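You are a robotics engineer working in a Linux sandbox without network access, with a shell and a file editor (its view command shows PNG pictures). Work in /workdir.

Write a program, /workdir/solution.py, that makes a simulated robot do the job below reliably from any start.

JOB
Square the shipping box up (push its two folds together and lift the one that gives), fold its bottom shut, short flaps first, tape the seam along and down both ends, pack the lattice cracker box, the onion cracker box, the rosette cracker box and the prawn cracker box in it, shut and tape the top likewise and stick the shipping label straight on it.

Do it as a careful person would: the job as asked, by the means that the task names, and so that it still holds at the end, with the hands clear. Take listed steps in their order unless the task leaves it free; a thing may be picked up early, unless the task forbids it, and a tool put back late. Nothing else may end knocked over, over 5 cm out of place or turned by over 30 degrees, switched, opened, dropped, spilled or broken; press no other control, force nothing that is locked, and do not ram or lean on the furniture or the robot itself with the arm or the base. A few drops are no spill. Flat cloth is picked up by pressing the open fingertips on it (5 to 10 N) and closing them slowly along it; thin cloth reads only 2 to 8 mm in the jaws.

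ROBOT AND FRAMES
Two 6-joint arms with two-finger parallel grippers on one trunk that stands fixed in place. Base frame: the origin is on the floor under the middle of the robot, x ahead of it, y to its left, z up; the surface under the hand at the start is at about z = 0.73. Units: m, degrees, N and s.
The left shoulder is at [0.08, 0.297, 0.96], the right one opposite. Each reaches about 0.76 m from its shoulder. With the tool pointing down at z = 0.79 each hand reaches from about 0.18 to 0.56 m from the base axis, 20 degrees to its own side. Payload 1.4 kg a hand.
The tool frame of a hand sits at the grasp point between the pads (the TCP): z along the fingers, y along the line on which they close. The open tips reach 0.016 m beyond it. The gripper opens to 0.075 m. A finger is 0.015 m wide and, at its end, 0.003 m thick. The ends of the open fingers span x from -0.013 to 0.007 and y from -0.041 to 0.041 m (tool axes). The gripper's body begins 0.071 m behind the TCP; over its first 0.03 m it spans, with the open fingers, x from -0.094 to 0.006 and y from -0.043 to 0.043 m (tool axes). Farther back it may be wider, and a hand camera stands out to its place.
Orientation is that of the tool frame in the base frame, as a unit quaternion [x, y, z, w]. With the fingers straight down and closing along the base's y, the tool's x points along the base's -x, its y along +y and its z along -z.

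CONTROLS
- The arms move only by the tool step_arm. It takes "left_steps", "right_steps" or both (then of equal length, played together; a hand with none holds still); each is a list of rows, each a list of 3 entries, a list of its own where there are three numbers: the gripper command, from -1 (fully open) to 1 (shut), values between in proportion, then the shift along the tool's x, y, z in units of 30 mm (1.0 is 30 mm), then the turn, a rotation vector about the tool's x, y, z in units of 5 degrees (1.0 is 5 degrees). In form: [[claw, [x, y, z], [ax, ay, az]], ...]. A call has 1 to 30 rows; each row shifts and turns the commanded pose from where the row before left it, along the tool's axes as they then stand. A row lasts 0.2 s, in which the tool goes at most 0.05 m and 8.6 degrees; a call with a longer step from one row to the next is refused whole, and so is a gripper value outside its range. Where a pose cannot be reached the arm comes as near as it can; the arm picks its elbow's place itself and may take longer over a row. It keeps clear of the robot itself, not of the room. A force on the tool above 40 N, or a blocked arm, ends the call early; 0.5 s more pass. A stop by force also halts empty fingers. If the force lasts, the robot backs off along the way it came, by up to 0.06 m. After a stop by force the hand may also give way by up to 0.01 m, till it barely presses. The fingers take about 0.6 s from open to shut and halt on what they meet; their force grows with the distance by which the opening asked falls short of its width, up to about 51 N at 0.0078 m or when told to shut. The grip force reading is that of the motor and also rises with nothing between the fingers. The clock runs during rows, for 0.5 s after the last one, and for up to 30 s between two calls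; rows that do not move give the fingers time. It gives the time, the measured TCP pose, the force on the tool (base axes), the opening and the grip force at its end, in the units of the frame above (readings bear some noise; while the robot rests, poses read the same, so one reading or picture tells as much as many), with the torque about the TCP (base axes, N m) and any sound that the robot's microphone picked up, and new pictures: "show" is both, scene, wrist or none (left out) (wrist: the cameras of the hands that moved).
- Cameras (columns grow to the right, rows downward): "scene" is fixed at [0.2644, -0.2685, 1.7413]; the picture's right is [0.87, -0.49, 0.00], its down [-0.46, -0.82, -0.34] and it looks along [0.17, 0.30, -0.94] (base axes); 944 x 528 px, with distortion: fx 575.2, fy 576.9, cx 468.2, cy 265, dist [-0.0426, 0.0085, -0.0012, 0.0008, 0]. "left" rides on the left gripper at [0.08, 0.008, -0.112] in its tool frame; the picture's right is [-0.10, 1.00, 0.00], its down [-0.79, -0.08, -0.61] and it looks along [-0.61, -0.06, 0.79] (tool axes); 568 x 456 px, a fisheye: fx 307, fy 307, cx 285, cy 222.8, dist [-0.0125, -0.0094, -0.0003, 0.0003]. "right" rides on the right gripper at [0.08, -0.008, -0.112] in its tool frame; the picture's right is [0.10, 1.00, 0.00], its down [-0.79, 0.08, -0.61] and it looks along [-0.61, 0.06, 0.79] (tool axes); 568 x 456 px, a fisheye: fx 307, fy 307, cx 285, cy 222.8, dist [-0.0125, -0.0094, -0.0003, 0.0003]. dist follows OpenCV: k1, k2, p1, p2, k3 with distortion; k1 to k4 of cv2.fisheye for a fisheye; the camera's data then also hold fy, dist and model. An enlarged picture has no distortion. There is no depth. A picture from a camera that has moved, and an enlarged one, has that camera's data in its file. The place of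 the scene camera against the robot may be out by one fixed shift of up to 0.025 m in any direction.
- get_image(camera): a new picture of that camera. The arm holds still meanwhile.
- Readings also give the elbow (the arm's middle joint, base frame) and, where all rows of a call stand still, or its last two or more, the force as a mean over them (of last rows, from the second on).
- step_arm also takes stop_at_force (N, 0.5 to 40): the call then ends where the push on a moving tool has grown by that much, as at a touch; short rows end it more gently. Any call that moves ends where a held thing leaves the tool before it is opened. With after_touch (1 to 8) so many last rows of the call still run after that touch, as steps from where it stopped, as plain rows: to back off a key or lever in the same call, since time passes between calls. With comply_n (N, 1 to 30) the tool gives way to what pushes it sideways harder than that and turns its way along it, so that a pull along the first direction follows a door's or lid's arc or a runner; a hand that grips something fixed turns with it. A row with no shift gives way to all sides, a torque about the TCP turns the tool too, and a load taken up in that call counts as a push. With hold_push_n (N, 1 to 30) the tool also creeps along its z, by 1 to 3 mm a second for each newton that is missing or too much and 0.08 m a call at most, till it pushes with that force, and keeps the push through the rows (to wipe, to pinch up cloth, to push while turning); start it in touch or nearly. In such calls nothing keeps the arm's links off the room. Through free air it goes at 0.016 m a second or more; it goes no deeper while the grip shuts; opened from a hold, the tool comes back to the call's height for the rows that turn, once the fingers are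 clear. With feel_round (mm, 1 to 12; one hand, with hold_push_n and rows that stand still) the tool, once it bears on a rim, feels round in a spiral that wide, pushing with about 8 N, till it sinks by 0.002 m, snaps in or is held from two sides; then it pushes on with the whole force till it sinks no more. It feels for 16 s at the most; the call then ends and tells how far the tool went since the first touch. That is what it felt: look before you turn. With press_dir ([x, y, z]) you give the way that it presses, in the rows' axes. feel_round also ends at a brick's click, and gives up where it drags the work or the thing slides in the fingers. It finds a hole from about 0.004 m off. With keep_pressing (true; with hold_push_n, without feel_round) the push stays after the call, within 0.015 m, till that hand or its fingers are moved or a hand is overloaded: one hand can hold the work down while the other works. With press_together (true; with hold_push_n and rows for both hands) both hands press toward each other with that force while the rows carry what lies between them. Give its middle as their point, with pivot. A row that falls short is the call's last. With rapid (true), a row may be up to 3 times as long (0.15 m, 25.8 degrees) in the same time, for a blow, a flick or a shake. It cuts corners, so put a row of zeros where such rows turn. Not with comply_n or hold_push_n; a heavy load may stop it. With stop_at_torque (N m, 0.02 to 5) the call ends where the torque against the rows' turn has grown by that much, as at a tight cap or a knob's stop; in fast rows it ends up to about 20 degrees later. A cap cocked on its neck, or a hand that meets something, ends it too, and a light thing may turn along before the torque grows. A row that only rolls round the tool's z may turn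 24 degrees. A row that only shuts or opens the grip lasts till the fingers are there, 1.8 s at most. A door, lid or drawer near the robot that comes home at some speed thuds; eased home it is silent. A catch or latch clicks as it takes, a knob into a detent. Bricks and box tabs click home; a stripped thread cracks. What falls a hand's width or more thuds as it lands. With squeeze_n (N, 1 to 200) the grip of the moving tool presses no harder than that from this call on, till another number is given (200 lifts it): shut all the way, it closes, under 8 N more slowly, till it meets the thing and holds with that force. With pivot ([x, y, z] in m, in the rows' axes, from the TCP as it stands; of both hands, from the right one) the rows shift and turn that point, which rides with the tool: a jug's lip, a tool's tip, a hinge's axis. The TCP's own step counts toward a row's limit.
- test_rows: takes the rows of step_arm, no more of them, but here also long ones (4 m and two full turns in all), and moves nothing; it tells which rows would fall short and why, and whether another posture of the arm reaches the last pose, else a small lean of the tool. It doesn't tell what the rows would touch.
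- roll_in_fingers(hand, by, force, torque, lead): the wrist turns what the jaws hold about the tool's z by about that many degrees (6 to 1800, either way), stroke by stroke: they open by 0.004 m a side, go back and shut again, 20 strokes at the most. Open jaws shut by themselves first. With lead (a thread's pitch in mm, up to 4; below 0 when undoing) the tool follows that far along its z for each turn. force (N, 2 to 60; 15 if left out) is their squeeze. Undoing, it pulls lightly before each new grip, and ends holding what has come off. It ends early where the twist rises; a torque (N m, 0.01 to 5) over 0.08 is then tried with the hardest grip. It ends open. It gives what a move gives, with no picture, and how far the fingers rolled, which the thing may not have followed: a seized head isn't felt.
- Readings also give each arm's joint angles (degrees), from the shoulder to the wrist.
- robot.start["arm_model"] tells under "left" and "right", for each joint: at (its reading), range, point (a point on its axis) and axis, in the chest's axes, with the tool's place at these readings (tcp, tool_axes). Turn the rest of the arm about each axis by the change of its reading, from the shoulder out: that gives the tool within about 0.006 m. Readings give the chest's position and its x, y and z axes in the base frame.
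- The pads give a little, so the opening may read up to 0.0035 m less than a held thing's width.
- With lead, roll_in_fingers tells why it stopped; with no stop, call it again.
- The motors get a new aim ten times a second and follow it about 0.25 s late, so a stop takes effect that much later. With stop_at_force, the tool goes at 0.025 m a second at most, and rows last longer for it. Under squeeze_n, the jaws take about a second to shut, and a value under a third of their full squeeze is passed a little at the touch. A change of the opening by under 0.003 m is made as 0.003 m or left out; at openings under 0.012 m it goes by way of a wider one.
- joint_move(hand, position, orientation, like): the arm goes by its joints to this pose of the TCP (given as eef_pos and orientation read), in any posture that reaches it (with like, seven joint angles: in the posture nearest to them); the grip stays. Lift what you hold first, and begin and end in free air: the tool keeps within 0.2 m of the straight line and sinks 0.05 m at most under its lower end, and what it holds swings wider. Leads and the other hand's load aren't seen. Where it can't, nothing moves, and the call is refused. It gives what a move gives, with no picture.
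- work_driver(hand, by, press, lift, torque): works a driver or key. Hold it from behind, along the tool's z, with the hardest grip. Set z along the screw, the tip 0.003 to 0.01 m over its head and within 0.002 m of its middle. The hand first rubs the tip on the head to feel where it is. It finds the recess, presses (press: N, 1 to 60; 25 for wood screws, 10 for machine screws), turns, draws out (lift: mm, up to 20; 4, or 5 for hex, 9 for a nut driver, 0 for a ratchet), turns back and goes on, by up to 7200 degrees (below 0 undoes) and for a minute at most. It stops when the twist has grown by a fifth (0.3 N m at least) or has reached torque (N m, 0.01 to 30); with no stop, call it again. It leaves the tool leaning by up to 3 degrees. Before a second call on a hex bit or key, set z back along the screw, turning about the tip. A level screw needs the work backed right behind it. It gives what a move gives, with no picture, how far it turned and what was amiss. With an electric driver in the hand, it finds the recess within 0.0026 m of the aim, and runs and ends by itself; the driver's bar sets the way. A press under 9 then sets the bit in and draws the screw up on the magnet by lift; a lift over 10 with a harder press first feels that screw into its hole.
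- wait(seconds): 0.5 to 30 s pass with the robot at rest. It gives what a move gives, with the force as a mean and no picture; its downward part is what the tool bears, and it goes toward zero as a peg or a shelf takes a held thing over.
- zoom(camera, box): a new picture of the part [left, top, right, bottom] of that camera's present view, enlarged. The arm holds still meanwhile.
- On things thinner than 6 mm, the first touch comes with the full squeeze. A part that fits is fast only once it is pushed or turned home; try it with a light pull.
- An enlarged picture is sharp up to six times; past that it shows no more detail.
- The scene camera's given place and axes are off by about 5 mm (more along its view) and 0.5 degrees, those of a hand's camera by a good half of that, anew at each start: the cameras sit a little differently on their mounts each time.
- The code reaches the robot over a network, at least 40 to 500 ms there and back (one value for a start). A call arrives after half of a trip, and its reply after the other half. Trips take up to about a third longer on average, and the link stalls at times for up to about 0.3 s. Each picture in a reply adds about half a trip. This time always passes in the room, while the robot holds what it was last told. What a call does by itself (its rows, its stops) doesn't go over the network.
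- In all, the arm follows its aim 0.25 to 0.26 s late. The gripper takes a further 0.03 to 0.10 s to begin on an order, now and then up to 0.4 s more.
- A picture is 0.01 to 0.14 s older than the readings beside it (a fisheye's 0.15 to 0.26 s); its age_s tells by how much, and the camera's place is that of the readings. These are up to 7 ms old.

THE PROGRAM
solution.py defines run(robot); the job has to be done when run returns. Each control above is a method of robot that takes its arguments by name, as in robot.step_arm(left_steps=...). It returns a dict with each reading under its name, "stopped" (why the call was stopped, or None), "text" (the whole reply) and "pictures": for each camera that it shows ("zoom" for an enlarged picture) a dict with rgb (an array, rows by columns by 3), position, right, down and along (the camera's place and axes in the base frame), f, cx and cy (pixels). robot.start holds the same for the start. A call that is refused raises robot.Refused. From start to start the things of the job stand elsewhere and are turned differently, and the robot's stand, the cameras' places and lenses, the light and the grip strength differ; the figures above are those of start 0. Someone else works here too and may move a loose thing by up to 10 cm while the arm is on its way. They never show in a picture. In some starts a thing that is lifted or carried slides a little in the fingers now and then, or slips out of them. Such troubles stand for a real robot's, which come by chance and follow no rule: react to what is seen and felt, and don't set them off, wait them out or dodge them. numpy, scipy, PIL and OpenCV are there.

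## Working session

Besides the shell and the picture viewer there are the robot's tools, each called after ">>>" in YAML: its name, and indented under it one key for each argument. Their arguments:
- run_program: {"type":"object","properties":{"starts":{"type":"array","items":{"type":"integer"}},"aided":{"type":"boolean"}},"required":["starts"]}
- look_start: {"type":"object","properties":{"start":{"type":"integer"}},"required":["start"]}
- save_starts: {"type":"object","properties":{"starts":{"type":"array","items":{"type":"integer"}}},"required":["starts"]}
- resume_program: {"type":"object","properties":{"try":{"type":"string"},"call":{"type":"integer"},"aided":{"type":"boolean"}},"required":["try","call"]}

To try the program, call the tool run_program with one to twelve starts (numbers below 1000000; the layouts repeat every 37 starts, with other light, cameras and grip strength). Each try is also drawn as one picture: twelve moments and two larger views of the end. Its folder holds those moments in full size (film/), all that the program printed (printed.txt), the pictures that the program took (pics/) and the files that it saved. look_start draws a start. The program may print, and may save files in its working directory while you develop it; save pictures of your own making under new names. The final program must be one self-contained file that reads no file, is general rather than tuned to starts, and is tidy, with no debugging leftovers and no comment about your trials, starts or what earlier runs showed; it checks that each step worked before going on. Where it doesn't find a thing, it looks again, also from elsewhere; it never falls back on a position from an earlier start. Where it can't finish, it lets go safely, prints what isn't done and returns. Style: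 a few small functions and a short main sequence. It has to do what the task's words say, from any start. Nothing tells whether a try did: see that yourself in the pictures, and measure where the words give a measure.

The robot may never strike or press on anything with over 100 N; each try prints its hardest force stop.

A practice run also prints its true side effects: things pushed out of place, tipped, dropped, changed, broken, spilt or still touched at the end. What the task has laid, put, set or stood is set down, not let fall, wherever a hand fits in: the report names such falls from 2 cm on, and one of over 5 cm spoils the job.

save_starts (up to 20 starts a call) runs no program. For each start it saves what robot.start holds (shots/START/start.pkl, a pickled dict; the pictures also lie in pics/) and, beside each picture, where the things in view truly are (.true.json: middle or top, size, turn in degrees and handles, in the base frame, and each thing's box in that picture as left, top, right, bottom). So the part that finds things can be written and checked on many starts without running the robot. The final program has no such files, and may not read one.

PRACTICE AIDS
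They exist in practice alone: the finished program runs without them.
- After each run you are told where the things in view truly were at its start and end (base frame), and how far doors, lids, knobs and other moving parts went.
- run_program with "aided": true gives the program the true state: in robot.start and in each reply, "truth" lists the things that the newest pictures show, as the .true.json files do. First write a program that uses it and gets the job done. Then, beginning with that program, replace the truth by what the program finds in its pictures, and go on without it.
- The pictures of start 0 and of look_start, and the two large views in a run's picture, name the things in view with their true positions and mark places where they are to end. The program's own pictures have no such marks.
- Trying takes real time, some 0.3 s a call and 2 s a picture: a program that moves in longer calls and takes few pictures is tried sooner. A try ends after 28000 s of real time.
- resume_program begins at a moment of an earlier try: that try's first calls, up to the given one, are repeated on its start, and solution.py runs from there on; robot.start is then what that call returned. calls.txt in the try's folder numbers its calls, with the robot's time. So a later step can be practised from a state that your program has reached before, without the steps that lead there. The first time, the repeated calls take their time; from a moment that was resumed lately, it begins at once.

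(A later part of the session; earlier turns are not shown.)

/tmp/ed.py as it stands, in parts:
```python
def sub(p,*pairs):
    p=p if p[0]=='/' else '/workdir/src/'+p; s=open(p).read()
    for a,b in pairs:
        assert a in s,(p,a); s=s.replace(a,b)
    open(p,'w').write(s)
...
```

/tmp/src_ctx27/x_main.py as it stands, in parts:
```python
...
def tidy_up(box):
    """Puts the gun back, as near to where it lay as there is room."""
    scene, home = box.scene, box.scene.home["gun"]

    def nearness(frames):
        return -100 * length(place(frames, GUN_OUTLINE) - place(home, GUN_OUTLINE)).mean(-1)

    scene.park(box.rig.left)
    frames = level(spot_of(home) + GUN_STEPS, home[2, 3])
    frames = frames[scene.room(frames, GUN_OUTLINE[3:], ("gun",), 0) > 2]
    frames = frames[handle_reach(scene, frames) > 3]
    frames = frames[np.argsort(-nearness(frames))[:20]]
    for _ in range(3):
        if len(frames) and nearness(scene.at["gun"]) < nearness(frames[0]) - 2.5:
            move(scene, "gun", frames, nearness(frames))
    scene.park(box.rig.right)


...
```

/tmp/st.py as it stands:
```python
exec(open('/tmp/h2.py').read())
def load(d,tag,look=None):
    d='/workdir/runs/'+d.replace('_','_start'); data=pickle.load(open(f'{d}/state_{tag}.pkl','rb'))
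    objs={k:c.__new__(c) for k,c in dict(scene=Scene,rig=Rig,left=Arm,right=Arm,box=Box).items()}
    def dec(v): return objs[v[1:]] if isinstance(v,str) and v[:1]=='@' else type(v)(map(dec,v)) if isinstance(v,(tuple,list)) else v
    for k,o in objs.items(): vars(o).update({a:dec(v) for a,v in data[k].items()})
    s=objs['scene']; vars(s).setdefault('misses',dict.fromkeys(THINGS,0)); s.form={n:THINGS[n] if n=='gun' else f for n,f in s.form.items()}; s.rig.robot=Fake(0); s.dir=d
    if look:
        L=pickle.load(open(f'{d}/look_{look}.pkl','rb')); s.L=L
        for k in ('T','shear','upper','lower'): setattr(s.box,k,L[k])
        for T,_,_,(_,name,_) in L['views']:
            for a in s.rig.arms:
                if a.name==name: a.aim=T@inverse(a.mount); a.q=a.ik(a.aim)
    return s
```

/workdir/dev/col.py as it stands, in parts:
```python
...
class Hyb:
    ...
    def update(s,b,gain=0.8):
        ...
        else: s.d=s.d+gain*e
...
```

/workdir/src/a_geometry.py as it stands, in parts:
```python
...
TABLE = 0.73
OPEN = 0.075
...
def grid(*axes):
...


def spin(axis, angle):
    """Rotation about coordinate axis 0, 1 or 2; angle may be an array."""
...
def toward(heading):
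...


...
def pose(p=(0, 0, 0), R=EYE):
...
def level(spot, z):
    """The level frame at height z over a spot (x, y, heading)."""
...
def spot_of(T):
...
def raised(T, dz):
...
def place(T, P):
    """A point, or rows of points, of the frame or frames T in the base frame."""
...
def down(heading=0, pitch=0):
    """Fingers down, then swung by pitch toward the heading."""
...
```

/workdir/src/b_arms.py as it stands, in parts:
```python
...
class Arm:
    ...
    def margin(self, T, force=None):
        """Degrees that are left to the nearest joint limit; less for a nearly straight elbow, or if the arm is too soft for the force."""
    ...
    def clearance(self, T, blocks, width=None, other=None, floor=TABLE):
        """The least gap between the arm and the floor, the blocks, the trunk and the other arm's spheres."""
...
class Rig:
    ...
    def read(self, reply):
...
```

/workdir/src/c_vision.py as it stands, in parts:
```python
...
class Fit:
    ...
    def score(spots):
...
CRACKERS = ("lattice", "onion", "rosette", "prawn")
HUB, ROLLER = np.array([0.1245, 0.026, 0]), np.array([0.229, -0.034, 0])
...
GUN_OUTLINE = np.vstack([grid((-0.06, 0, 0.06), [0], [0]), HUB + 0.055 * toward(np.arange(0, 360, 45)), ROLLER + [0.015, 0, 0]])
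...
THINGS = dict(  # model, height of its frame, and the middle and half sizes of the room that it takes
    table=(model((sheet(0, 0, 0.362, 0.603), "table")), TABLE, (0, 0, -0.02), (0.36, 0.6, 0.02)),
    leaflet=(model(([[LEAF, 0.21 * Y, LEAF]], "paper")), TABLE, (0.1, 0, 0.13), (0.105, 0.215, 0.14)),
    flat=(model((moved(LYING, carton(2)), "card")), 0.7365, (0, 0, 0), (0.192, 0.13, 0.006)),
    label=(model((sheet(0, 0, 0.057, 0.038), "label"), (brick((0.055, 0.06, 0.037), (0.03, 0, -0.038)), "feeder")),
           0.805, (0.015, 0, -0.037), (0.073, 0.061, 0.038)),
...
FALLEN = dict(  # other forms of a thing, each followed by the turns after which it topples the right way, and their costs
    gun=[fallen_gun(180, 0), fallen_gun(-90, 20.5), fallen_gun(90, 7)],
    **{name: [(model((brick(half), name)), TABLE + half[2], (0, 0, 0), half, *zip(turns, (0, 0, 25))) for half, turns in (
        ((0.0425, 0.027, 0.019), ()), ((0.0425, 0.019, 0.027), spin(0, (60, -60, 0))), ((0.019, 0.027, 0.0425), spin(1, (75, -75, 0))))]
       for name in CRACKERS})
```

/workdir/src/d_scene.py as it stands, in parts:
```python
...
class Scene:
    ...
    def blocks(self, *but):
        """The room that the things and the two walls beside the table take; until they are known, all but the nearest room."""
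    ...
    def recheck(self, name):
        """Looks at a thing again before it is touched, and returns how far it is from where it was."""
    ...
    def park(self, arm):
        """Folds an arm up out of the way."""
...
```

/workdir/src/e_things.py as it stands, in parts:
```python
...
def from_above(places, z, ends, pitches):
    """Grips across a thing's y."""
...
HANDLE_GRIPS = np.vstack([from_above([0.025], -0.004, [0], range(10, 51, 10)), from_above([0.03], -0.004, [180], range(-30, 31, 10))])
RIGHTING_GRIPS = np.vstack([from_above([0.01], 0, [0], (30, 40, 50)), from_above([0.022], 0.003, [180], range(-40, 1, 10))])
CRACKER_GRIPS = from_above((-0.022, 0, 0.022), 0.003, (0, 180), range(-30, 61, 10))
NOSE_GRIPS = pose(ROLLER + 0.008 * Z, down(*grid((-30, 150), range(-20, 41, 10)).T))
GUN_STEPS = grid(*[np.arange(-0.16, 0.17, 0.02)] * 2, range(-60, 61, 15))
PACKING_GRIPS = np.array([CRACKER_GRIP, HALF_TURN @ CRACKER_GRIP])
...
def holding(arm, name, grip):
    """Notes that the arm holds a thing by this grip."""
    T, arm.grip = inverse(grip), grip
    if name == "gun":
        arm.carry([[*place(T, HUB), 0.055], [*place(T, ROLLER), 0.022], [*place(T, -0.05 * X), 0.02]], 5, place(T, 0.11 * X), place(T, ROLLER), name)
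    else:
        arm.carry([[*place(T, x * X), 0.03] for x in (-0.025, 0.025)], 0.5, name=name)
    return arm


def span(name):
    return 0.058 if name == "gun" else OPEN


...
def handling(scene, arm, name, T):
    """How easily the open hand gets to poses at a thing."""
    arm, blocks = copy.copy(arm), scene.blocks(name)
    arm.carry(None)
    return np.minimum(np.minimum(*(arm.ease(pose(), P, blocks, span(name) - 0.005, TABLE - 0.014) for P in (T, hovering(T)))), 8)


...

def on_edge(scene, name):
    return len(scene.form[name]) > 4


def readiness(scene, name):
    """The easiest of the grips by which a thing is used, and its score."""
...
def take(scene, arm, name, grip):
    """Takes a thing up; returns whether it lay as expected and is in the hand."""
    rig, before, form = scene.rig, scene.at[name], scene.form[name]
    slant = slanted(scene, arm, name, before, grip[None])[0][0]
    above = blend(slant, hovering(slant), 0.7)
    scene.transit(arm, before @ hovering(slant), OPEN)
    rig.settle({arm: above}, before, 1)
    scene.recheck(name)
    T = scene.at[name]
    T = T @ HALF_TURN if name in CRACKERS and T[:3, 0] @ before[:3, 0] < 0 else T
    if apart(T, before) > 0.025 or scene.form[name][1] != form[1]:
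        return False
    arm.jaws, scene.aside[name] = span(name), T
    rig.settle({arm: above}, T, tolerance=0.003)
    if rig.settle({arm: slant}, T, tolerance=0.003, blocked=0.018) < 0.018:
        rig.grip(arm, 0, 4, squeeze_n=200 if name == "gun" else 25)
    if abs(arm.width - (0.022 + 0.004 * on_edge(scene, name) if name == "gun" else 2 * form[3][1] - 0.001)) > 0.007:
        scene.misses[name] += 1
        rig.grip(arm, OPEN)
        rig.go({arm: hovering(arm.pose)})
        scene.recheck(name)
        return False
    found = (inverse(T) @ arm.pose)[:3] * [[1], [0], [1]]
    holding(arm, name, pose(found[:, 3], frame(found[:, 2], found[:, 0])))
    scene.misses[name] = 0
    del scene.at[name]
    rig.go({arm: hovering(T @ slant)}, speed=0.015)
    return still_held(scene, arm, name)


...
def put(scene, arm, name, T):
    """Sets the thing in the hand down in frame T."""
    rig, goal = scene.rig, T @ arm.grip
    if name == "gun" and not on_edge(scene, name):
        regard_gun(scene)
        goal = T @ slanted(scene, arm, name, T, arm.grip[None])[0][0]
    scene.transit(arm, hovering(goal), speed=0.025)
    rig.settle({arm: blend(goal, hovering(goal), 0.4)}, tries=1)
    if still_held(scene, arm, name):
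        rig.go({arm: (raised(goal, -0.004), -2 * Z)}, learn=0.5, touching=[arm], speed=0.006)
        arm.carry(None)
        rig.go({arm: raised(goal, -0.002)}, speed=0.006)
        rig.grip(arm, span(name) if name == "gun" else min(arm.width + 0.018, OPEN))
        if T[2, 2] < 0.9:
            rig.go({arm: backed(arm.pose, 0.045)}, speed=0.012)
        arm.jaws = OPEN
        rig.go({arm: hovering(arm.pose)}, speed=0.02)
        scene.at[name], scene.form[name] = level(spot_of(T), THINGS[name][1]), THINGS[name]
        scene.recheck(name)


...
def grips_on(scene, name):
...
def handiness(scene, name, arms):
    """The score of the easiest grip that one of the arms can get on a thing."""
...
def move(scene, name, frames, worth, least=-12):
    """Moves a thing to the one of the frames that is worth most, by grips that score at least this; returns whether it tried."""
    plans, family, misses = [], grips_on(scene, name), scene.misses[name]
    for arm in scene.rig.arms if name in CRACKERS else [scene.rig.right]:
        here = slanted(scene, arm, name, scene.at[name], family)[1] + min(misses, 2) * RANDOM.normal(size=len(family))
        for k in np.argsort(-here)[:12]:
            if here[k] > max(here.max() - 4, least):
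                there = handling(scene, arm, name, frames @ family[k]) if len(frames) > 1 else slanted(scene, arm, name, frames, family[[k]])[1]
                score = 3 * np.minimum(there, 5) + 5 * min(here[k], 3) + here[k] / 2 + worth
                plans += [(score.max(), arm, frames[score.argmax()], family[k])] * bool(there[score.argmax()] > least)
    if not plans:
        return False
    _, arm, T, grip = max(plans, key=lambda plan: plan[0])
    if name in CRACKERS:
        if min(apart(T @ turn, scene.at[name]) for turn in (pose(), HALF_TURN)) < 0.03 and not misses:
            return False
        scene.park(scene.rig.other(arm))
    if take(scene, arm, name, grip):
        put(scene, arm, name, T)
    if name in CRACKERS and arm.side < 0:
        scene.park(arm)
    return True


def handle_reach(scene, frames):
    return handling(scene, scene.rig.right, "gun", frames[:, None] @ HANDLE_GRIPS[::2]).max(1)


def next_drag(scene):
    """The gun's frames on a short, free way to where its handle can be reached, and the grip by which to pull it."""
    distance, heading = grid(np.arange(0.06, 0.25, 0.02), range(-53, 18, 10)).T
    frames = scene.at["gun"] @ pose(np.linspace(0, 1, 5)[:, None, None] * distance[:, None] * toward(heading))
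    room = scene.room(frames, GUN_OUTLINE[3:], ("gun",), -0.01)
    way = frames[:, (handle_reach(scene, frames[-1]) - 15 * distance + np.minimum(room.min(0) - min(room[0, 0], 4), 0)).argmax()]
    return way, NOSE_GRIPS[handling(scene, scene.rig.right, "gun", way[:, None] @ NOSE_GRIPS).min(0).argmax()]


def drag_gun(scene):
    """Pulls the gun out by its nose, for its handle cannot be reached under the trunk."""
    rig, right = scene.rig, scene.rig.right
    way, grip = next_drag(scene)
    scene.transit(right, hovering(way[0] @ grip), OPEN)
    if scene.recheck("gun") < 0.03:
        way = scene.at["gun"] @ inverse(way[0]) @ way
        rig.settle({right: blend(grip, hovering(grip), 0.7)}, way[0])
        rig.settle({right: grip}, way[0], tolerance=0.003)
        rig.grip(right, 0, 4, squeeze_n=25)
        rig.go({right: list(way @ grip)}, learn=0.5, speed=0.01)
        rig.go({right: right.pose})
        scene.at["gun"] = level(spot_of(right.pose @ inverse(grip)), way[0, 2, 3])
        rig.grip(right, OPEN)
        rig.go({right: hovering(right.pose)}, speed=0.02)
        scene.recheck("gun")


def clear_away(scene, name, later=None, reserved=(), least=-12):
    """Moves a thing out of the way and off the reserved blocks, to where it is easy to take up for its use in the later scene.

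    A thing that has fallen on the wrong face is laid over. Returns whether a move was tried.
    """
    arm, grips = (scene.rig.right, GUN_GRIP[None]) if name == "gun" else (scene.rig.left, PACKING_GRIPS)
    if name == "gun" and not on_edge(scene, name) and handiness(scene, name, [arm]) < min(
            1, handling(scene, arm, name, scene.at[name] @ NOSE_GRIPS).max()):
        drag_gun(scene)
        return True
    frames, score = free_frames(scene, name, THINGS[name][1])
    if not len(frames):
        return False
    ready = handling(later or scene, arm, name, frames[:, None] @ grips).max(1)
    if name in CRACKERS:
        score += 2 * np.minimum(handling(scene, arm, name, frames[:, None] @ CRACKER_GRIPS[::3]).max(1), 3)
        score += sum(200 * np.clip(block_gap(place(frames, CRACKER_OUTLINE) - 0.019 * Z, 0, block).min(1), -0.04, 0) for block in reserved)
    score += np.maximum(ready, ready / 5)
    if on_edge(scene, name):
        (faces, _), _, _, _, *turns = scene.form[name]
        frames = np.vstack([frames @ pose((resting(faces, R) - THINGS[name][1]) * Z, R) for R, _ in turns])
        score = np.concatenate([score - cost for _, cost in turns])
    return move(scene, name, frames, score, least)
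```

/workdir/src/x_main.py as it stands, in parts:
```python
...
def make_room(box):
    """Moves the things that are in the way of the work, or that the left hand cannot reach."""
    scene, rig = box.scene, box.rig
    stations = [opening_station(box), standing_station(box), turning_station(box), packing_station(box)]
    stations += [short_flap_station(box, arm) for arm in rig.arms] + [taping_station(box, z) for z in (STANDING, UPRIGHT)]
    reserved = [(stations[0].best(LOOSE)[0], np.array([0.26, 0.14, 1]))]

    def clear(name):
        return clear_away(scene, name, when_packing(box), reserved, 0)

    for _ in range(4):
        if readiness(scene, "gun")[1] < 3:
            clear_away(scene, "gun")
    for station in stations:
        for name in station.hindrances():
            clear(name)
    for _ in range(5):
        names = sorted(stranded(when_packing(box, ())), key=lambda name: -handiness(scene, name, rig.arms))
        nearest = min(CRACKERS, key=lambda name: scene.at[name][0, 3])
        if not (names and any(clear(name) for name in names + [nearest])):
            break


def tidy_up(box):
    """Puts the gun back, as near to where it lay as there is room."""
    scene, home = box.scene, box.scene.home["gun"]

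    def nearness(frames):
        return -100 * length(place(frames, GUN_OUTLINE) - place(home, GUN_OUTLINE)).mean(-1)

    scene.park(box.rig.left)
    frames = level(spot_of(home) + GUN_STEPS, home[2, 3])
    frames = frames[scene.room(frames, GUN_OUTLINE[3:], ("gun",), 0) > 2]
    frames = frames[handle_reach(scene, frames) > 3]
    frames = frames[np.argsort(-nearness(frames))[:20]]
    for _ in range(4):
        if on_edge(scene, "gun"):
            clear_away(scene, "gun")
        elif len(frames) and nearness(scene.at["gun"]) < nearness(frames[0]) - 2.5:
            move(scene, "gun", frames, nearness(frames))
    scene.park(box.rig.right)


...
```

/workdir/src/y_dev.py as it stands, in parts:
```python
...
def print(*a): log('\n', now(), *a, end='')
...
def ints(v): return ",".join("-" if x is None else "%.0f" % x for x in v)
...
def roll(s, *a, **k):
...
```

View /workdir/pics/a.png

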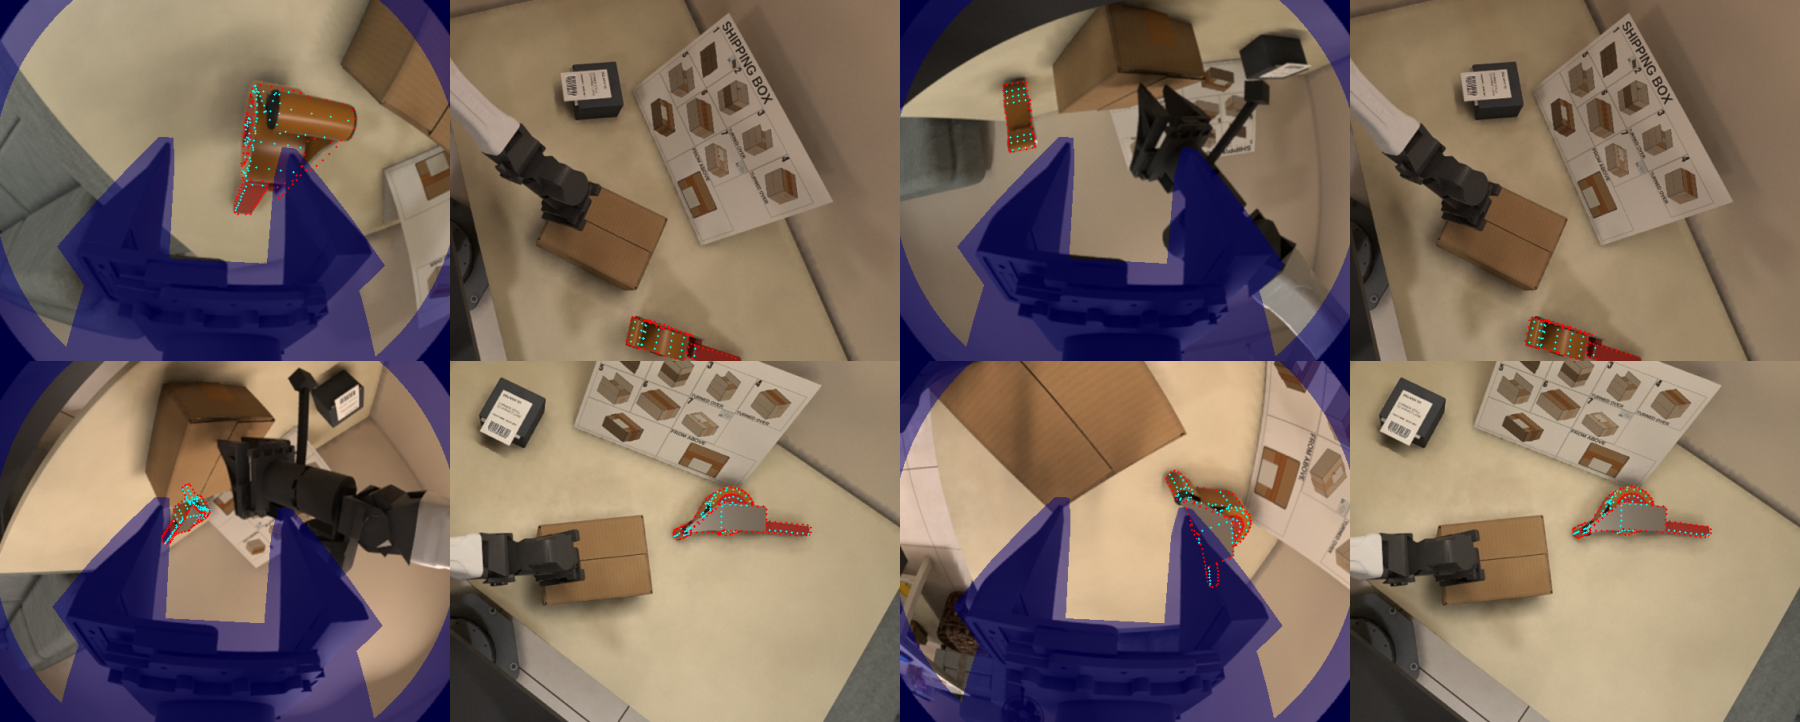

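```bash
cd /workdir && grep -n "span(\|handle_reach\|next_drag\|NOSE_GRIPS" src/[a-x]*.py | cut -c1-150; cat > /tmp/p8.py <<'EOF'
exec(open('/tmp/ed.py').read())
sub('e_things.py',
('''NOSE_GRIPS = pose(ROLLER + 0.008 * Z, down(*grid((-30, 150), range(-20, 41, 10)).T))
''','''ROLL_GRIPS = from_above([0.123], 0, (0, 180), range(-20, 31, 10))
NOSE_GRIPS = pose(ROLLER + 0.008 * Z, down(*grid((-30, 150), range(-20, 41, 10)).T))
NOSE_SLANTS = np.array([0, -20, 20, -40, 40])
'''),
('''def span(name):
    return 0.058 if name == "gun" else OPEN
''','''def toppled(scene, name):
    """Whether a thing lies on a face from which it has to be laid over."""
    return len(scene.form[name]) > 4


def thickness(scene, name):
    """The opening of the jaws on a thing; the gun is taken by its handle or, when it stands on edge, by its roll."""
    half = scene.form[name][3][1]
    return 0.022 if name == "gun" and half > 0.04 else 2 * half - 0.001


def span(scene, name):
    return 0.058 if name == "gun" and thickness(scene, name) < 0.03 else OPEN
'''),
('span(name) - 0.005','span(scene, name) - 0.005'),('= span(name), T','= span(scene, name), T'),('rig.grip(arm, span(name) if','rig.grip(arm, span(scene, name) if'),
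('''def on_edge(scene, name):
    return len(scene.form[name]) > 4


''',''),
('(0.022 + 0.004 * on_edge(scene, name) if name == "gun" else 2 * form[3][1] - 0.001)','thickness(scene, name)'),
('''    if name == "gun":
        return RIGHTING_GRIPS if on_edge(scene, name) else HANDLE_GRIPS
    return CRACKER_GRIPS[np.abs(CRACKER_GRIPS[:, 0, 3]) < scene.form[name][3][0]]''',
'''    if name in CRACKERS:
        return CRACKER_GRIPS[np.abs(CRACKER_GRIPS[:, 0, 3]) < scene.form[name][3][0]]
    if thickness(scene, name) > 0.03:
        return raised(ROLL_GRIPS, TABLE + 0.083 - scene.form[name][1])
    return RIGHTING_GRIPS if toppled(scene, name) else HANDLE_GRIPS'''),
('frames[:, None] @ HANDLE_GRIPS[::2]','frames[:, None] @ grips_on(scene, "gun")[::2]'),
('''    """The gun's frames on a short, free way to where its handle can be reached, and the grip by which to pull it."""
    distance, heading = grid(np.arange(0.06, 0.25, 0.02), range(-53, 18, 10)).T
    frames = scene.at["gun"] @ pose(np.linspace(0, 1, 5)[:, None, None] * distance[:, None] * toward(heading))
    room = scene.room(frames, GUN_OUTLINE[3:], ("gun",), -0.01)
    way = frames[:, (handle_reach(scene, frames[-1]) - 15 * distance + np.minimum(room.min(0) - min(room[0, 0], 4), 0)).argmax()]
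    return way, NOSE_GRIPS[handling(scene, scene.rig.right, "gun", way[:, None] @ NOSE_GRIPS).min(0).argmax()]
''','''    """The gun's frames on a short, free way to where its handle can be reached, the grip by which to pull it, and that grip's score.

    Pulled far to a side, the gun swings in behind its nose.
    """
    mirror = np.diag([1, -1 if toppled(scene, "gun") else 1, 1, 1])
    distance, heading = grid(np.arange(0.06, 0.35, 0.02), range(-143, 108, 10)).T
    run, aside = np.linspace(0, 1, 5)[:, None] * distance, heading - np.clip(heading, -53, 17)
    ways = pose(ROLLER + run[..., None] * toward(heading), spin(2, aside * (1 - np.exp(-run / 0.15)))) @ pose(-ROLLER)
    ways = scene.at["gun"] @ mirror @ ways @ mirror
    room = scene.room(ways, GUN_OUTLINE[3:] @ mirror[:3, :3], ("gun",), -0.01)
    worth = handle_reach(scene, ways[-1]) - 15 * distance - np.abs(aside) / 30 + np.minimum(room.min(0) - min(room[0, 0], 4), 0)
    best = np.argsort(-worth)[:30]
    grips = pose(NOSE_GRIPS[:, :3, 3], spin(2, NOSE_SLANTS)[:, None] @ NOSE_GRIPS[:, :3, :3])
    grips = mirror @ grips.reshape(-1, 4, 4) @ mirror
    ease = handling(scene, scene.rig.right, "gun", ways[:, best, None] @ grips).min(0) - np.repeat(np.abs(NOSE_SLANTS), len(NOSE_GRIPS)) / 10
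    k = (worth[best] + np.minimum(ease.max(1), 1)).argmax()
    return ways[:, best[k]], grips[ease[k].argmax()], ease[k].max()
'''),
('''def drag_gun(scene):
    """Pulls the gun out by its nose, for its handle cannot be reached under the trunk."""
    rig, right = scene.rig, scene.rig.right
    way, grip = next_drag(scene)
''','''def drag_gun(scene):
    """Pulls the gun by its nose if its handle is too far off or under the trunk; returns whether it tried."""
    rig, right = scene.rig, scene.rig.right
    direct = handiness(scene, "gun", [right])
    if direct >= 1 or thickness(scene, "gun") > 0.03:
        return False
    way, grip, ease = next_drag(scene)
    if ease <= max(direct, -12):
        return False
'''),
('''        scene.recheck("gun")


def clear_away''','''        scene.recheck("gun")
    return True


def clear_away'''),
('''    if name == "gun" and not on_edge(scene, name) and handiness(scene, name, [arm]) < min(
            1, handling(scene, arm, name, scene.at[name] @ NOSE_GRIPS).max()):
        drag_gun(scene)
        return True
''','''    if name == "gun" and drag_gun(scene):
        return True
'''))
sub('x_main.py',('''        if on_edge(scene, "gun"):
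            clear_away(scene, "gun")
        elif len(frames) and nearness(scene.at["gun"])''','''        if len(frames) and nearness(scene.at["gun"])'''),('''    for _ in range(4):
        if len(frames) and nearness''','''    for _ in range(3):
        if len(frames) and nearness'''),
('''    scene.park(box.rig.left)
    frames = level''','''    scene.park(box.rig.left)
    for _ in range(4):
        if toppled(scene, "gun") or handiness(scene, "gun", [box.rig.right]) < 1:
            clear_away(scene, "gun")
    frames = level'''))
EOF
python3 /tmp/p8.py; sed -i 's/on_edge(/toppled(/g' src/[a-y]_*.py
cat > /tmp/s15.py <<'EOF'
exec(open('/tmp/s14.py').read().split("if __name__")[0])
def drag_gun(scene):
    direct=handiness(scene,'gun',[scene.rig.right])
    if direct>=1 or thickness(scene,'gun')>0.03: return False
    way,grip,ease=next_drag(scene); print(' DRAG direct %.0f ease %.0f'%(direct,ease),spot_of(way[-1]),'grip',grip[:3,2],'room %.0f'%scene.room(way,GUN_OUTLINE[3:]*[1,-1 if toppled(scene,'gun') else 1,1],('gun',),-0.01).min(),end='')
    if ease<=max(direct,-12): return False
    scene.at['gun']=way[-1]; return True
F=[THINGS['gun']]+FALLEN['gun']
if __name__=='__main__':
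  for d,spot in (('148_303',(0.642,-0.446,149)),('148_307',(0.8,-0.455,121))):
    s=load(d,60); s.park=lambda a:0
    for k in range(4):
        s.form['gun']=F[k]; s.at['gun']=level(spot,F[k][1]); vars(s).pop('g',None); t=time.time(); print(d,k,end='')
        for _ in range(3):
            if not clear_away(s,'gun') or hasattr(s,'g'): break
        print(' %.0fs'%(time.time()-t))
EOF
python3 /tmp/s15.py
```

```text
src/e_things.py:15:NOSE_GRIPS = pose(ROLLER + 0.008 * Z, down(*grid((-30, 150), range(-20, 41, 10)).T))
src/e_things.py:31:def span(name):
src/e_things.py:43:    return np.minimum(np.minimum(*(arm.ease(pose(), P, blocks, span(name) - 0.005, TABLE - 0.014) for P in (T, hovering(T)))), 8)
src/e_things.py:77:    arm.jaws, scene.aside[name] = span(name), T
src/e_things.py:132:        rig.grip(arm, span(name) if name == "gun" else min(arm.width + 0.018, OPEN))
src/e_things.py:189:def handle_reach(scene, frames):
src/e_things.py:193:def next_drag(scene):
src/e_things.py:198:    way = frames[:, (handle_reach(scene, frames[-1]) - 15 * distance + np.minimum(room.min(0) - min(room[0, 0], 4), 0)).argmax()]
src/e_things.py:199:    return way, NOSE_GRIPS[handling(scene, scene.rig.right, "gun", way[:, None] @ NOSE_GRIPS).min(0).argmax()]
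src/e_things.py:205:    way, grip = next_drag(scene)
src/e_things.py:227:            1, handling(scene, arm, name, scene.at[name] @ NOSE_GRIPS).max()):
src/x_main.py:38:    frames = frames[handle_reach(scene, frames) > 3]
148_303 0 TAKE right [ 0.03   0.    -0.004] [-0.342  0.    -0.94 ] 7.2 PUT [ 0.3 -0.6 30. ] 0.759 tool z [-0.296 -0.171 -0.94 ] 6.2 0s
148_303 1 DRAG direct -13 ease 8 [  0.471  -0.39  149.   ] grip [ 0.15   0.087 -0.985] room 7 TAKE right [0.022 0.    0.003] [ 0.174 -0.    -0.985] 8.0 cost 25.2 PUT [ 0.5   -0.575 40.   ] 0.886 tool z [ 0.748 -0.658 -0.087] 8.0 0s
148_303 2 TAKE right [0.123 0.    0.05 ] [-0.342  0.    -0.94 ] 8.0 cost 7.6 PUT [  0.35   -0.575 112.104] 0.808 tool z [-0.317 -0.715 -0.623] 8.0 0s
148_303 3 TAKE right [0.123 0.    0.063] [-0.174  0.    -0.985] 8.0 cost 3.1 PUT [ 0.325 -0.6   44.257] 0.778 tool z [ 0.412 -0.728 -0.549] 6.6 0s
148_307 0 DRAG direct -27 ease -29 [  0.625  -0.378 164.233] grip [ 0.22  -0.604 -0.766] room -11 0s
148_307 1 DRAG direct -61 ease -7 [  0.462  -0.419 121.   ] grip [-0.433 -0.25  -0.866] room -15 TAKE right [0.022 0.    0.003] [ 0.342 -0.    -0.94 ] 7.2 cost 22.8 PUT [ 0.425 -0.65  50.   ] 0.835 tool z [ 0.932 -0.351 -0.089] 6.4 1s
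148_307 2 0s
148_307 3 0s
```

```bash
cd /workdir && cat > /tmp/s16.py <<'EOF'
exec(open('/tmp/s15.py').read().split("if __name__=='__main__':\n  for d,spot")[0])
s=load('148_307',60); s.form['gun']=F[1]; s.at['gun']=level((0.8,-0.455,121),F[1][1]); r=s.rig.right
print(spot_of(s.at['leaflet']),spot_of(s.box.T),place(s.at['gun'],ROLLER*[1,-1,1]))
way,grip,ease=next_drag(s); print(s.room(way,GUN_OUTLINE[3:]*[1,-1,1],('gun',),-0.01),handling(s,r,'gun',way@grip))
M=np.diag([1,-1,1,1])
for h in range(-180,180,20):
    G=pose(ROLLER*[1,-1,1]+0.008*Z,down(h,np.arange(0,61,10))); T=s.at['gun']@G
    print(h,ints(r.margin(T)) if 0 else r.margin(T).round(0),(500*r.clearance(T,s.blocks('gun'),0.053,floor=TABLE-0.014)).round(0),handling(s,r,'gun',T).round(0))
EOF
python3 /tmp/s16.py
```

```text
[ 0.715 -0.14  -0.737] [  0.459  -0.151 -49.   ] [ 0.653 -0.276  0.756]
[-15.     -7.692   4.5     1.996  -0.752] [-7.106 -6.022 -5.26  -3.77   8.   ]
-180 [-49. -38. -28. -18. -10.   6.  13.] [-13.  -9.  -7.  -9.  -8.  -8.  -8.] [-55. -42. -31. -20. -11.  -8.  -8.]
-160 [-55. -38. -22.  -1.  16.  25.  31.] [-20. -13.  -6.  -7.  -1.  -7. -13.] [-61. -41. -23.  -7. -10. -11. -13.]
-140 [-59. -38. -18.  10.  24.  32.  39.] [-22. -14.  -6. -10.  -6.  -5. -13.] [-65. -41. -18. -10.  -6. -11. -13.]
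-120 [-61. -38. -17.  13.  26.  35.  41.] [-20. -12.  -3.   1.  -2.  -3.  -3.] [-66. -41. -17.   1.  -5. -10. -11.]
-100 [-60. -38. -18.  11.  24.  33.  39.] [-22. -15.  -6.   1.  10.  14.   6.] [-65. -41. -18.   1.   8.   8.   6.]
-80 [-56. -38. -21.   1.  17.  26.  32.] [-19. -13.  -6.  -4.   8.  11.   6.] [-61. -41. -22.  -4.   8.   8.   6.]
-60 [-50. -38. -27. -17.  -4.  10.  17.] [-11.  -7.  -3.   2.  -5.   4.   6.] [-56. -42. -30. -18.  -7.   4.   6.]
-40 [-43. -38. -34. -31. -30. -30. -31.] [0. 1. 3. 4. 6. 7. 6.] [-48. -43. -39. -36. -34. -34. -37.]
-20 [-35. -37. -41. -47. -54. -63. -74.] [ 7.  6.  4.  3.  0.  0. -1.] [-40. -44. -48. -55. -62. -72. -83.]
0 [ -27.  -37.  -48.  -61.  -75.  -90. -106.] [ -5.  -5.   1.  -4. -11. -16. -12.] [ -33.  -44.  -57.  -72.  -87. -103. -119.]
20 [ -21.  -37.  -54.  -73.  -92. -111. -129.] [-17. -17. -13. -12. -21. -28. -23.] [ -27.  -45.  -65.  -85. -106. -127. -146.]
40 [ -38.  -39.  -58.  -80. -102. -123. -144.] [-23. -33. -31. -29. -28. -39. -40.] [ -38.  -45.  -70.  -94. -118. -142. -163.]
60 [ -59.  -59.  -59.  -82. -106. -128. -149.] [-26. -35. -43. -49. -51. -42. -53.] [ -59.  -59.  -71.  -97. -123. -147. -170.]
80 [ -43.  -45.  -58.  -80. -103. -124. -145.] [-23. -32. -39. -45. -49. -38. -49.] [ -43.  -45.  -70.  -95. -119. -143. -165.]
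100 [ -22.  -37.  -55.  -74.  -93. -113. -132.] [-15. -22. -28. -33. -36. -37. -38.] [ -26.  -45.  -66.  -87. -108. -129. -149.]
120 [ -26.  -37.  -49.  -63.  -78.  -93. -110.] [ -3.  -8. -12. -15. -17. -17. -21.] [ -32.  -45.  -59.  -74.  -90. -107. -123.]
140 [-34. -37. -42. -49. -57. -67. -78.] [ 7.  6.  5.  3.  3.  1. -1.] [-39. -44. -50. -57. -66. -76. -88.]
160 [-42. -38. -35. -33. -33. -34. -37.] [-2. -0.  2.  4.  6.  8.  6.] [-47. -43. -40. -38. -38. -39. -43.]
```

```bash
cd /workdir && cat > /tmp/p9.py <<'EOF'
exec(open('/tmp/ed.py').read())
sub('e_things.py',
('''    room = scene.room(ways, GUN_OUTLINE[3:] @ mirror[:3, :3], ("gun",), -0.01)
    worth = handle_reach(scene, ways[-1]) - 15 * distance - np.abs(aside) / 30 + np.minimum(room.min(0) - min(room[0, 0], 4), 0)
    best = np.argsort(-worth)[:30]
''','''    worth = handle_reach(scene, ways[-1]) - 15 * distance - np.abs(aside) / 30
    for but in (("gun",), ("gun", "leaflet", "trunk")):
        room = scene.room(ways, GUN_OUTLINE[3:] @ mirror[:3, :3], but, -0.01)
        worth += np.minimum(room.min(0) - min(room[0, 0], 4), 0)
    best = np.argsort(-worth)[:150]
'''),
('ways[:, best, None] @ grips','ways[::2, best, None] @ grips'),
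('k = (worth[best] + np.minimum(ease.max(1), 1)).argmax()','k = (worth[best] + 3 * np.minimum(ease.max(1), 0)).argmax()'))
EOF
python3 /tmp/p9.py; python3 /tmp/s15.py; cat > /tmp/s17.py <<'EOF'
exec(open('/tmp/st.py').read())
old={}; exec(open('/tmp/final_A.py').read(),old)
seen=set()
for f in sorted(glob.glob('/workdir/runs/1[2-4]*_start*/state_0.pkl'))[::-1]:
    d=f.split('/')[-2].replace('start',''); n=int(d.split('_')[1])
    if n%37 not in (6,9,18,21,22,23,28,31,34,36) or n in seen: continue
    seen.add(n); s=load(d,0); r=s.rig.right; direct=handiness(s,'gun',[r])
    od=direct<min(1,handling(s,r,'gun',s.at['gun']@NOSE_GRIPS).max())
    if direct<1:
        w,g=old['next_drag'](s); w2,g2,e=next_drag(s)
        print(d,n%37,'direct %.0f'%direct,od,e>max(direct,-12),spot_of(w[-1]),g[:3,2],'|',spot_of(w2[-1]),g2[:3,2],'%.0f'%e)
EOF
python3 /tmp/s17.py
```

```text
148_303 0 TAKE right [ 0.03   0.    -0.004] [-0.342  0.    -0.94 ] 7.2 PUT [ 0.3 -0.6 30. ] 0.759 tool z [-0.296 -0.171 -0.94 ] 6.2 0s
148_303 1 DRAG direct -13 ease 8 [  0.471  -0.39  149.   ] grip [ 0.15   0.087 -0.985] room 7 TAKE right [0.022 0.    0.003] [ 0.174 -0.    -0.985] 8.0 cost 25.2 PUT [ 0.5   -0.575 40.   ] 0.886 tool z [ 0.748 -0.658 -0.087] 8.0 1s
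148_303 2 TAKE right [0.123 0.    0.05 ] [-0.342  0.    -0.94 ] 8.0 cost 7.6 PUT [  0.35   -0.575 112.104] 0.808 tool z [-0.317 -0.715 -0.623] 8.0 0s
148_303 3 TAKE right [0.123 0.    0.063] [-0.174  0.    -0.985] 8.0 cost 3.1 PUT [ 0.325 -0.6   44.257] 0.778 tool z [ 0.412 -0.728 -0.549] 6.6 0s
148_307 0 DRAG direct -27 ease -29 [  0.625  -0.378 164.233] grip [ 0.22  -0.604 -0.766] room -11 0s
148_307 1 DRAG direct -61 ease -7 [  0.462  -0.419 121.   ] grip [-0.433 -0.25  -0.866] room -15 TAKE right [0.022 0.    0.003] [ 0.342 -0.    -0.94 ] 7.2 cost 22.8 PUT [ 0.425 -0.65  50.   ] 0.835 tool z [ 0.932 -0.351 -0.089] 6.4 1s
148_307 2 0s
148_307 3 0s
147_253 31 direct -9 True True [  0.018  -0.531 -41.8  ] [ 0.  0. -1.] | [  0.032  -0.531 -41.8  ] [ 0.  0. -1.] 8
147_208 23 direct -5 True True [ -0.005  -0.542 -35.554] [-0.15   0.087 -0.985] | [ -0.005  -0.542 -35.554] [-0.15   0.087 -0.985] 8
145_216 31 direct -10 True True [  0.009  -0.544 -45.447] [ 0.  0. -1.] | [  0.009  -0.544 -45.447] [ 0.  0. -1.] 8
145_184 36 direct -15 True True [  0.019  -0.55  -55.175] [ 0.15  -0.087 -0.985] | [  0.114  -0.547 -55.175] [ 0.15  -0.087 -0.985] 8
145_179 31 direct -12 True True [  0.011  -0.539 -48.195] [ 0.  0. -1.] | [  0.028  -0.541 -48.195] [ 0.  0. -1.] 8
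145_171 23 direct -4 True True [ -0.001  -0.525 -33.803] [-0.15   0.087 -0.985] | [ -0.001  -0.525 -33.803] [-0.15   0.087 -0.985] 8
139_176 28 direct -12 True True [  0.068  -0.532 -40.769] [ 0.  0. -1.] | [  0.086  -0.531 -40.769] [ 0.  0. -1.] 8
139_170 22 direct -15 True True [  0.255  -0.395 -44.749] [ 0.  0. -1.] | [  0.255  -0.395 -44.749] [ 0.  0. -1.] 8
139_166 18 direct -16 True True [  0.128  -0.52  -32.165] [ 0.  0. -1.] | [  0.128  -0.52  -32.165] [ 0.  0. -1.] 8
139_157 9 direct -0 True True [  0.197  -0.518 -19.32 ] [ 0.15  -0.087 -0.985] | [  0.197  -0.518 -19.32 ] [ 0.15  -0.087 -0.985] 8
135_134 23 direct -5 True True [ -0.001  -0.524 -34.325] [-0.15   0.087 -0.985] | [ -0.001  -0.524 -34.325] [-0.15   0.087 -0.985] 8
135_129 18 direct -14 True True [  0.126  -0.524 -31.549] [ 0.  0. -1.] | [  0.147  -0.52  -31.549] [ 0.  0. -1.] 8
122_9 9 direct -1 True True [  0.195  -0.516 -19.861] [ 0.15  -0.087 -0.985] | [  0.195  -0.516 -19.861] [ 0.15  -0.087 -0.985] 8
122_36 36 direct -15 True True [  0.015  -0.549 -56.257] [ 0.15  -0.087 -0.985] | [  0.111  -0.547 -56.257] [ 0.15  -0.087 -0.985] 8
122_31 31 direct -8 True True [  0.015  -0.532 -40.191] [ 0.  0. -1.] | [  0.029  -0.532 -40.191] [ 0.  0. -1.] 8
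122_28 28 direct -13 True True [  0.069  -0.535 -39.493] [ 0.  0. -1.] | [  0.086  -0.534 -39.493] [ 0.  0. -1.] 8
122_23 23 direct -1 True True [ -0.012  -0.532 -28.531] [-0.15   0.087 -0.985] | [  0.008  -0.526 -28.531] [-0.15   0.087 -0.985] 8
122_22 22 direct -15 True True [  0.254  -0.396 -45.002] [ 0.  0. -1.] | [  0.254  -0.396 -45.002] [ 0.  0. -1.] 8
122_18 18 direct -15 True True [  0.126  -0.523 -31.867] [ 0.  0. -1.] | [  0.146  -0.519 -31.867] [ 0.  0. -1.] 8
```

```bash
cd /workdir && cat > /tmp/p10.py <<'EOF'
exec(open('/tmp/ed.py').read())
sub('e_things.py',
('''    worth = handle_reach(scene, ways[-1]) - 15 * distance - np.abs(aside) / 30
    for but in (("gun",), ("gun", "leaflet", "trunk")):
        room = scene.room(ways, GUN_OUTLINE[3:] @ mirror[:3, :3], but, -0.01)
        worth += np.minimum(room.min(0) - min(room[0, 0], 4), 0)
''','''    rooms = [scene.room(ways, GUN_OUTLINE[3:] @ mirror[:3, :3], ("gun",) + but, -0.01) for but in ((), ("leaflet",))]
    lack = np.maximum(*[min(room[0, 0], 4) - room.min(0) for room in rooms])
    worth = handle_reach(scene, ways[-1]) - 15 * distance - np.abs(aside) / 30 - np.maximum(lack, 0)
'''))
EOF
python3 /tmp/p10.py; python3 /tmp/s17.py | awk '{print $1,$2,$7,$8,$9,$10,$11}' | head -0; python3 /tmp/s17.py | cut -c1-140 | grep -E " (36|31|18) direct"
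cat > /tmp/s16.py <<'EOF'
exec(open('/tmp/s15.py').read().split("if __name__=='__main__':\n  for d,spot")[0])
src=open('/workdir/src/e_things.py').read(); src=src[src.index('def next_drag'):src.index('def drag_gun')].replace('    return ways[','    globals().update(L=locals())\n    return ways['); exec(src)
s=load('148_307',60); s.form['gun']=F[1]; s.at['gun']=level((0.8,-0.455,121),F[1][1]); r=s.rig.right
way,grip,ease=next_drag(s); b=L['best']; e=L['ease']
for k in np.argsort(-(L['worth'][b]+3*np.minimum(e.max(1),0)))[:12]:
    g=L['grips'][e[k].argmax()]; print(L['distance'][b[k]].round(2),L['heading'][b[k]],'worth %.0f lack %.0f ease %.0f'%(L['worth'][b[k]],L['lack'][b[k]],e[k].max()),spot_of(L['ways'][-1,b[k]]),g[:3,2],handling(s,r,'gun',L['ways'][:,b[k]]@g).round(0))
EOF
python3 /tmp/s16.py
```

```text
147_253 31 direct -9 True True [  0.018  -0.531 -41.8  ] [ 0.  0. -1.] | [  0.032  -0.531 -41.8  ] [ 0.  0. -1.] 8
145_216 31 direct -10 True True [  0.009  -0.544 -45.447] [ 0.  0. -1.] | [  0.009  -0.544 -45.447] [ 0.  0. -1.] 8
145_184 36 direct -15 True True [  0.019  -0.55  -55.175] [ 0.15  -0.087 -0.985] | [  0.114  -0.547 -55.175] [ 0.15  -0.087 -0.985] 8
145_179 31 direct -12 True True [  0.011  -0.539 -48.195] [ 0.  0. -1.] | [  0.046  -0.539 -48.195] [ 0.  0. -1.] 8
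139_166 18 direct -16 True True [  0.128  -0.52  -32.165] [ 0.  0. -1.] | [  0.128  -0.52  -32.165] [ 0.  0. -1.] 8
135_129 18 direct -14 True True [  0.126  -0.524 -31.549] [ 0.  0. -1.] | [  0.126  -0.524 -31.549] [ 0.  0. -1.] 8
122_36 36 direct -15 True True [  0.015  -0.549 -56.257] [ 0.15  -0.087 -0.985] | [  0.111  -0.547 -56.257] [ 0.15  -0.087 -0.985] 8
122_31 31 direct -8 True True [  0.015  -0.532 -40.191] [ 0.  0. -1.] | [  0.029  -0.532 -40.191] [ 0.  0. -1.] 8
122_18 18 direct -15 True True [  0.126  -0.523 -31.867] [ 0.  0. -1.] | [  0.126  -0.523 -31.867] [ 0.  0. -1.] 8
0.34 -53.0 worth -2 lack 5 ease -7 [  0.462  -0.419 121.   ] [-0.433 -0.25  -0.866] [-7. -6. -5. -4.  8.]
0.32 -53.0 worth -2 lack 5 ease -7 [  0.482  -0.422 121.   ] [-0.433 -0.25  -0.866] [-7. -6. -7. -5.  8.]
0.3 -53.0 worth -2 lack 2 ease -9 [  0.502  -0.424 121.   ] [-0.171 -0.47  -0.866] [ 3. -2. -5. -3.  4.]
0.34 -63.0 worth -5 lack 2 ease -8 [  0.487  -0.454 129.963] [-0.22  -0.604 -0.766] [ 8. -2. -1.  8. -4.]
0.34 -43.0 worth 1 lack 2 ease -11 [  0.473  -0.361 121.   ] [-0.433 -0.25  -0.866] [ -7.  -7. -11.  -9.  -2.]
0.32 -33.0 worth -6 lack 2 ease -10 [  0.512  -0.315 121.   ] [-0.337 -0.059 -0.94 ] [ -5. -15.  -8. -14.  -5.]
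0.3 -43.0 worth 0 lack 3 ease -13 [  0.512  -0.372 121.   ] [-0.337 -0.059 -0.94 ] [ -5. -12. -11. -15.  -8.]
0.34 -33.0 worth -9 lack 5 ease -10 [  0.494  -0.306 121.   ] [-0.337 -0.059 -0.94 ] [ -5. -15.  -8. -16.  -4.]
0.32 -43.0 worth -1 lack 5 ease -12 [  0.492  -0.367 121.   ] [-0.321 -0.383 -0.866] [ -7.  -6. -10.  -8.  -2.]
0.34 -73.0 worth -30 lack 0 ease -3 [  0.518  -0.483 138.927] [-0.22  -0.604 -0.766] [8. 5. 1. 8. 4.]
0.3 -33.0 worth -10 lack 4 ease -10 [  0.53   -0.323 121.   ] [-0.433 -0.25  -0.866] [ -7.  -7. -10. -12.  -6.]
0.32 -63.0 worth -21 lack 5 ease -7 [  0.506  -0.453 129.816] [-0.433 -0.25  -0.866] [-7. -6. -6.  0.  8.]
```

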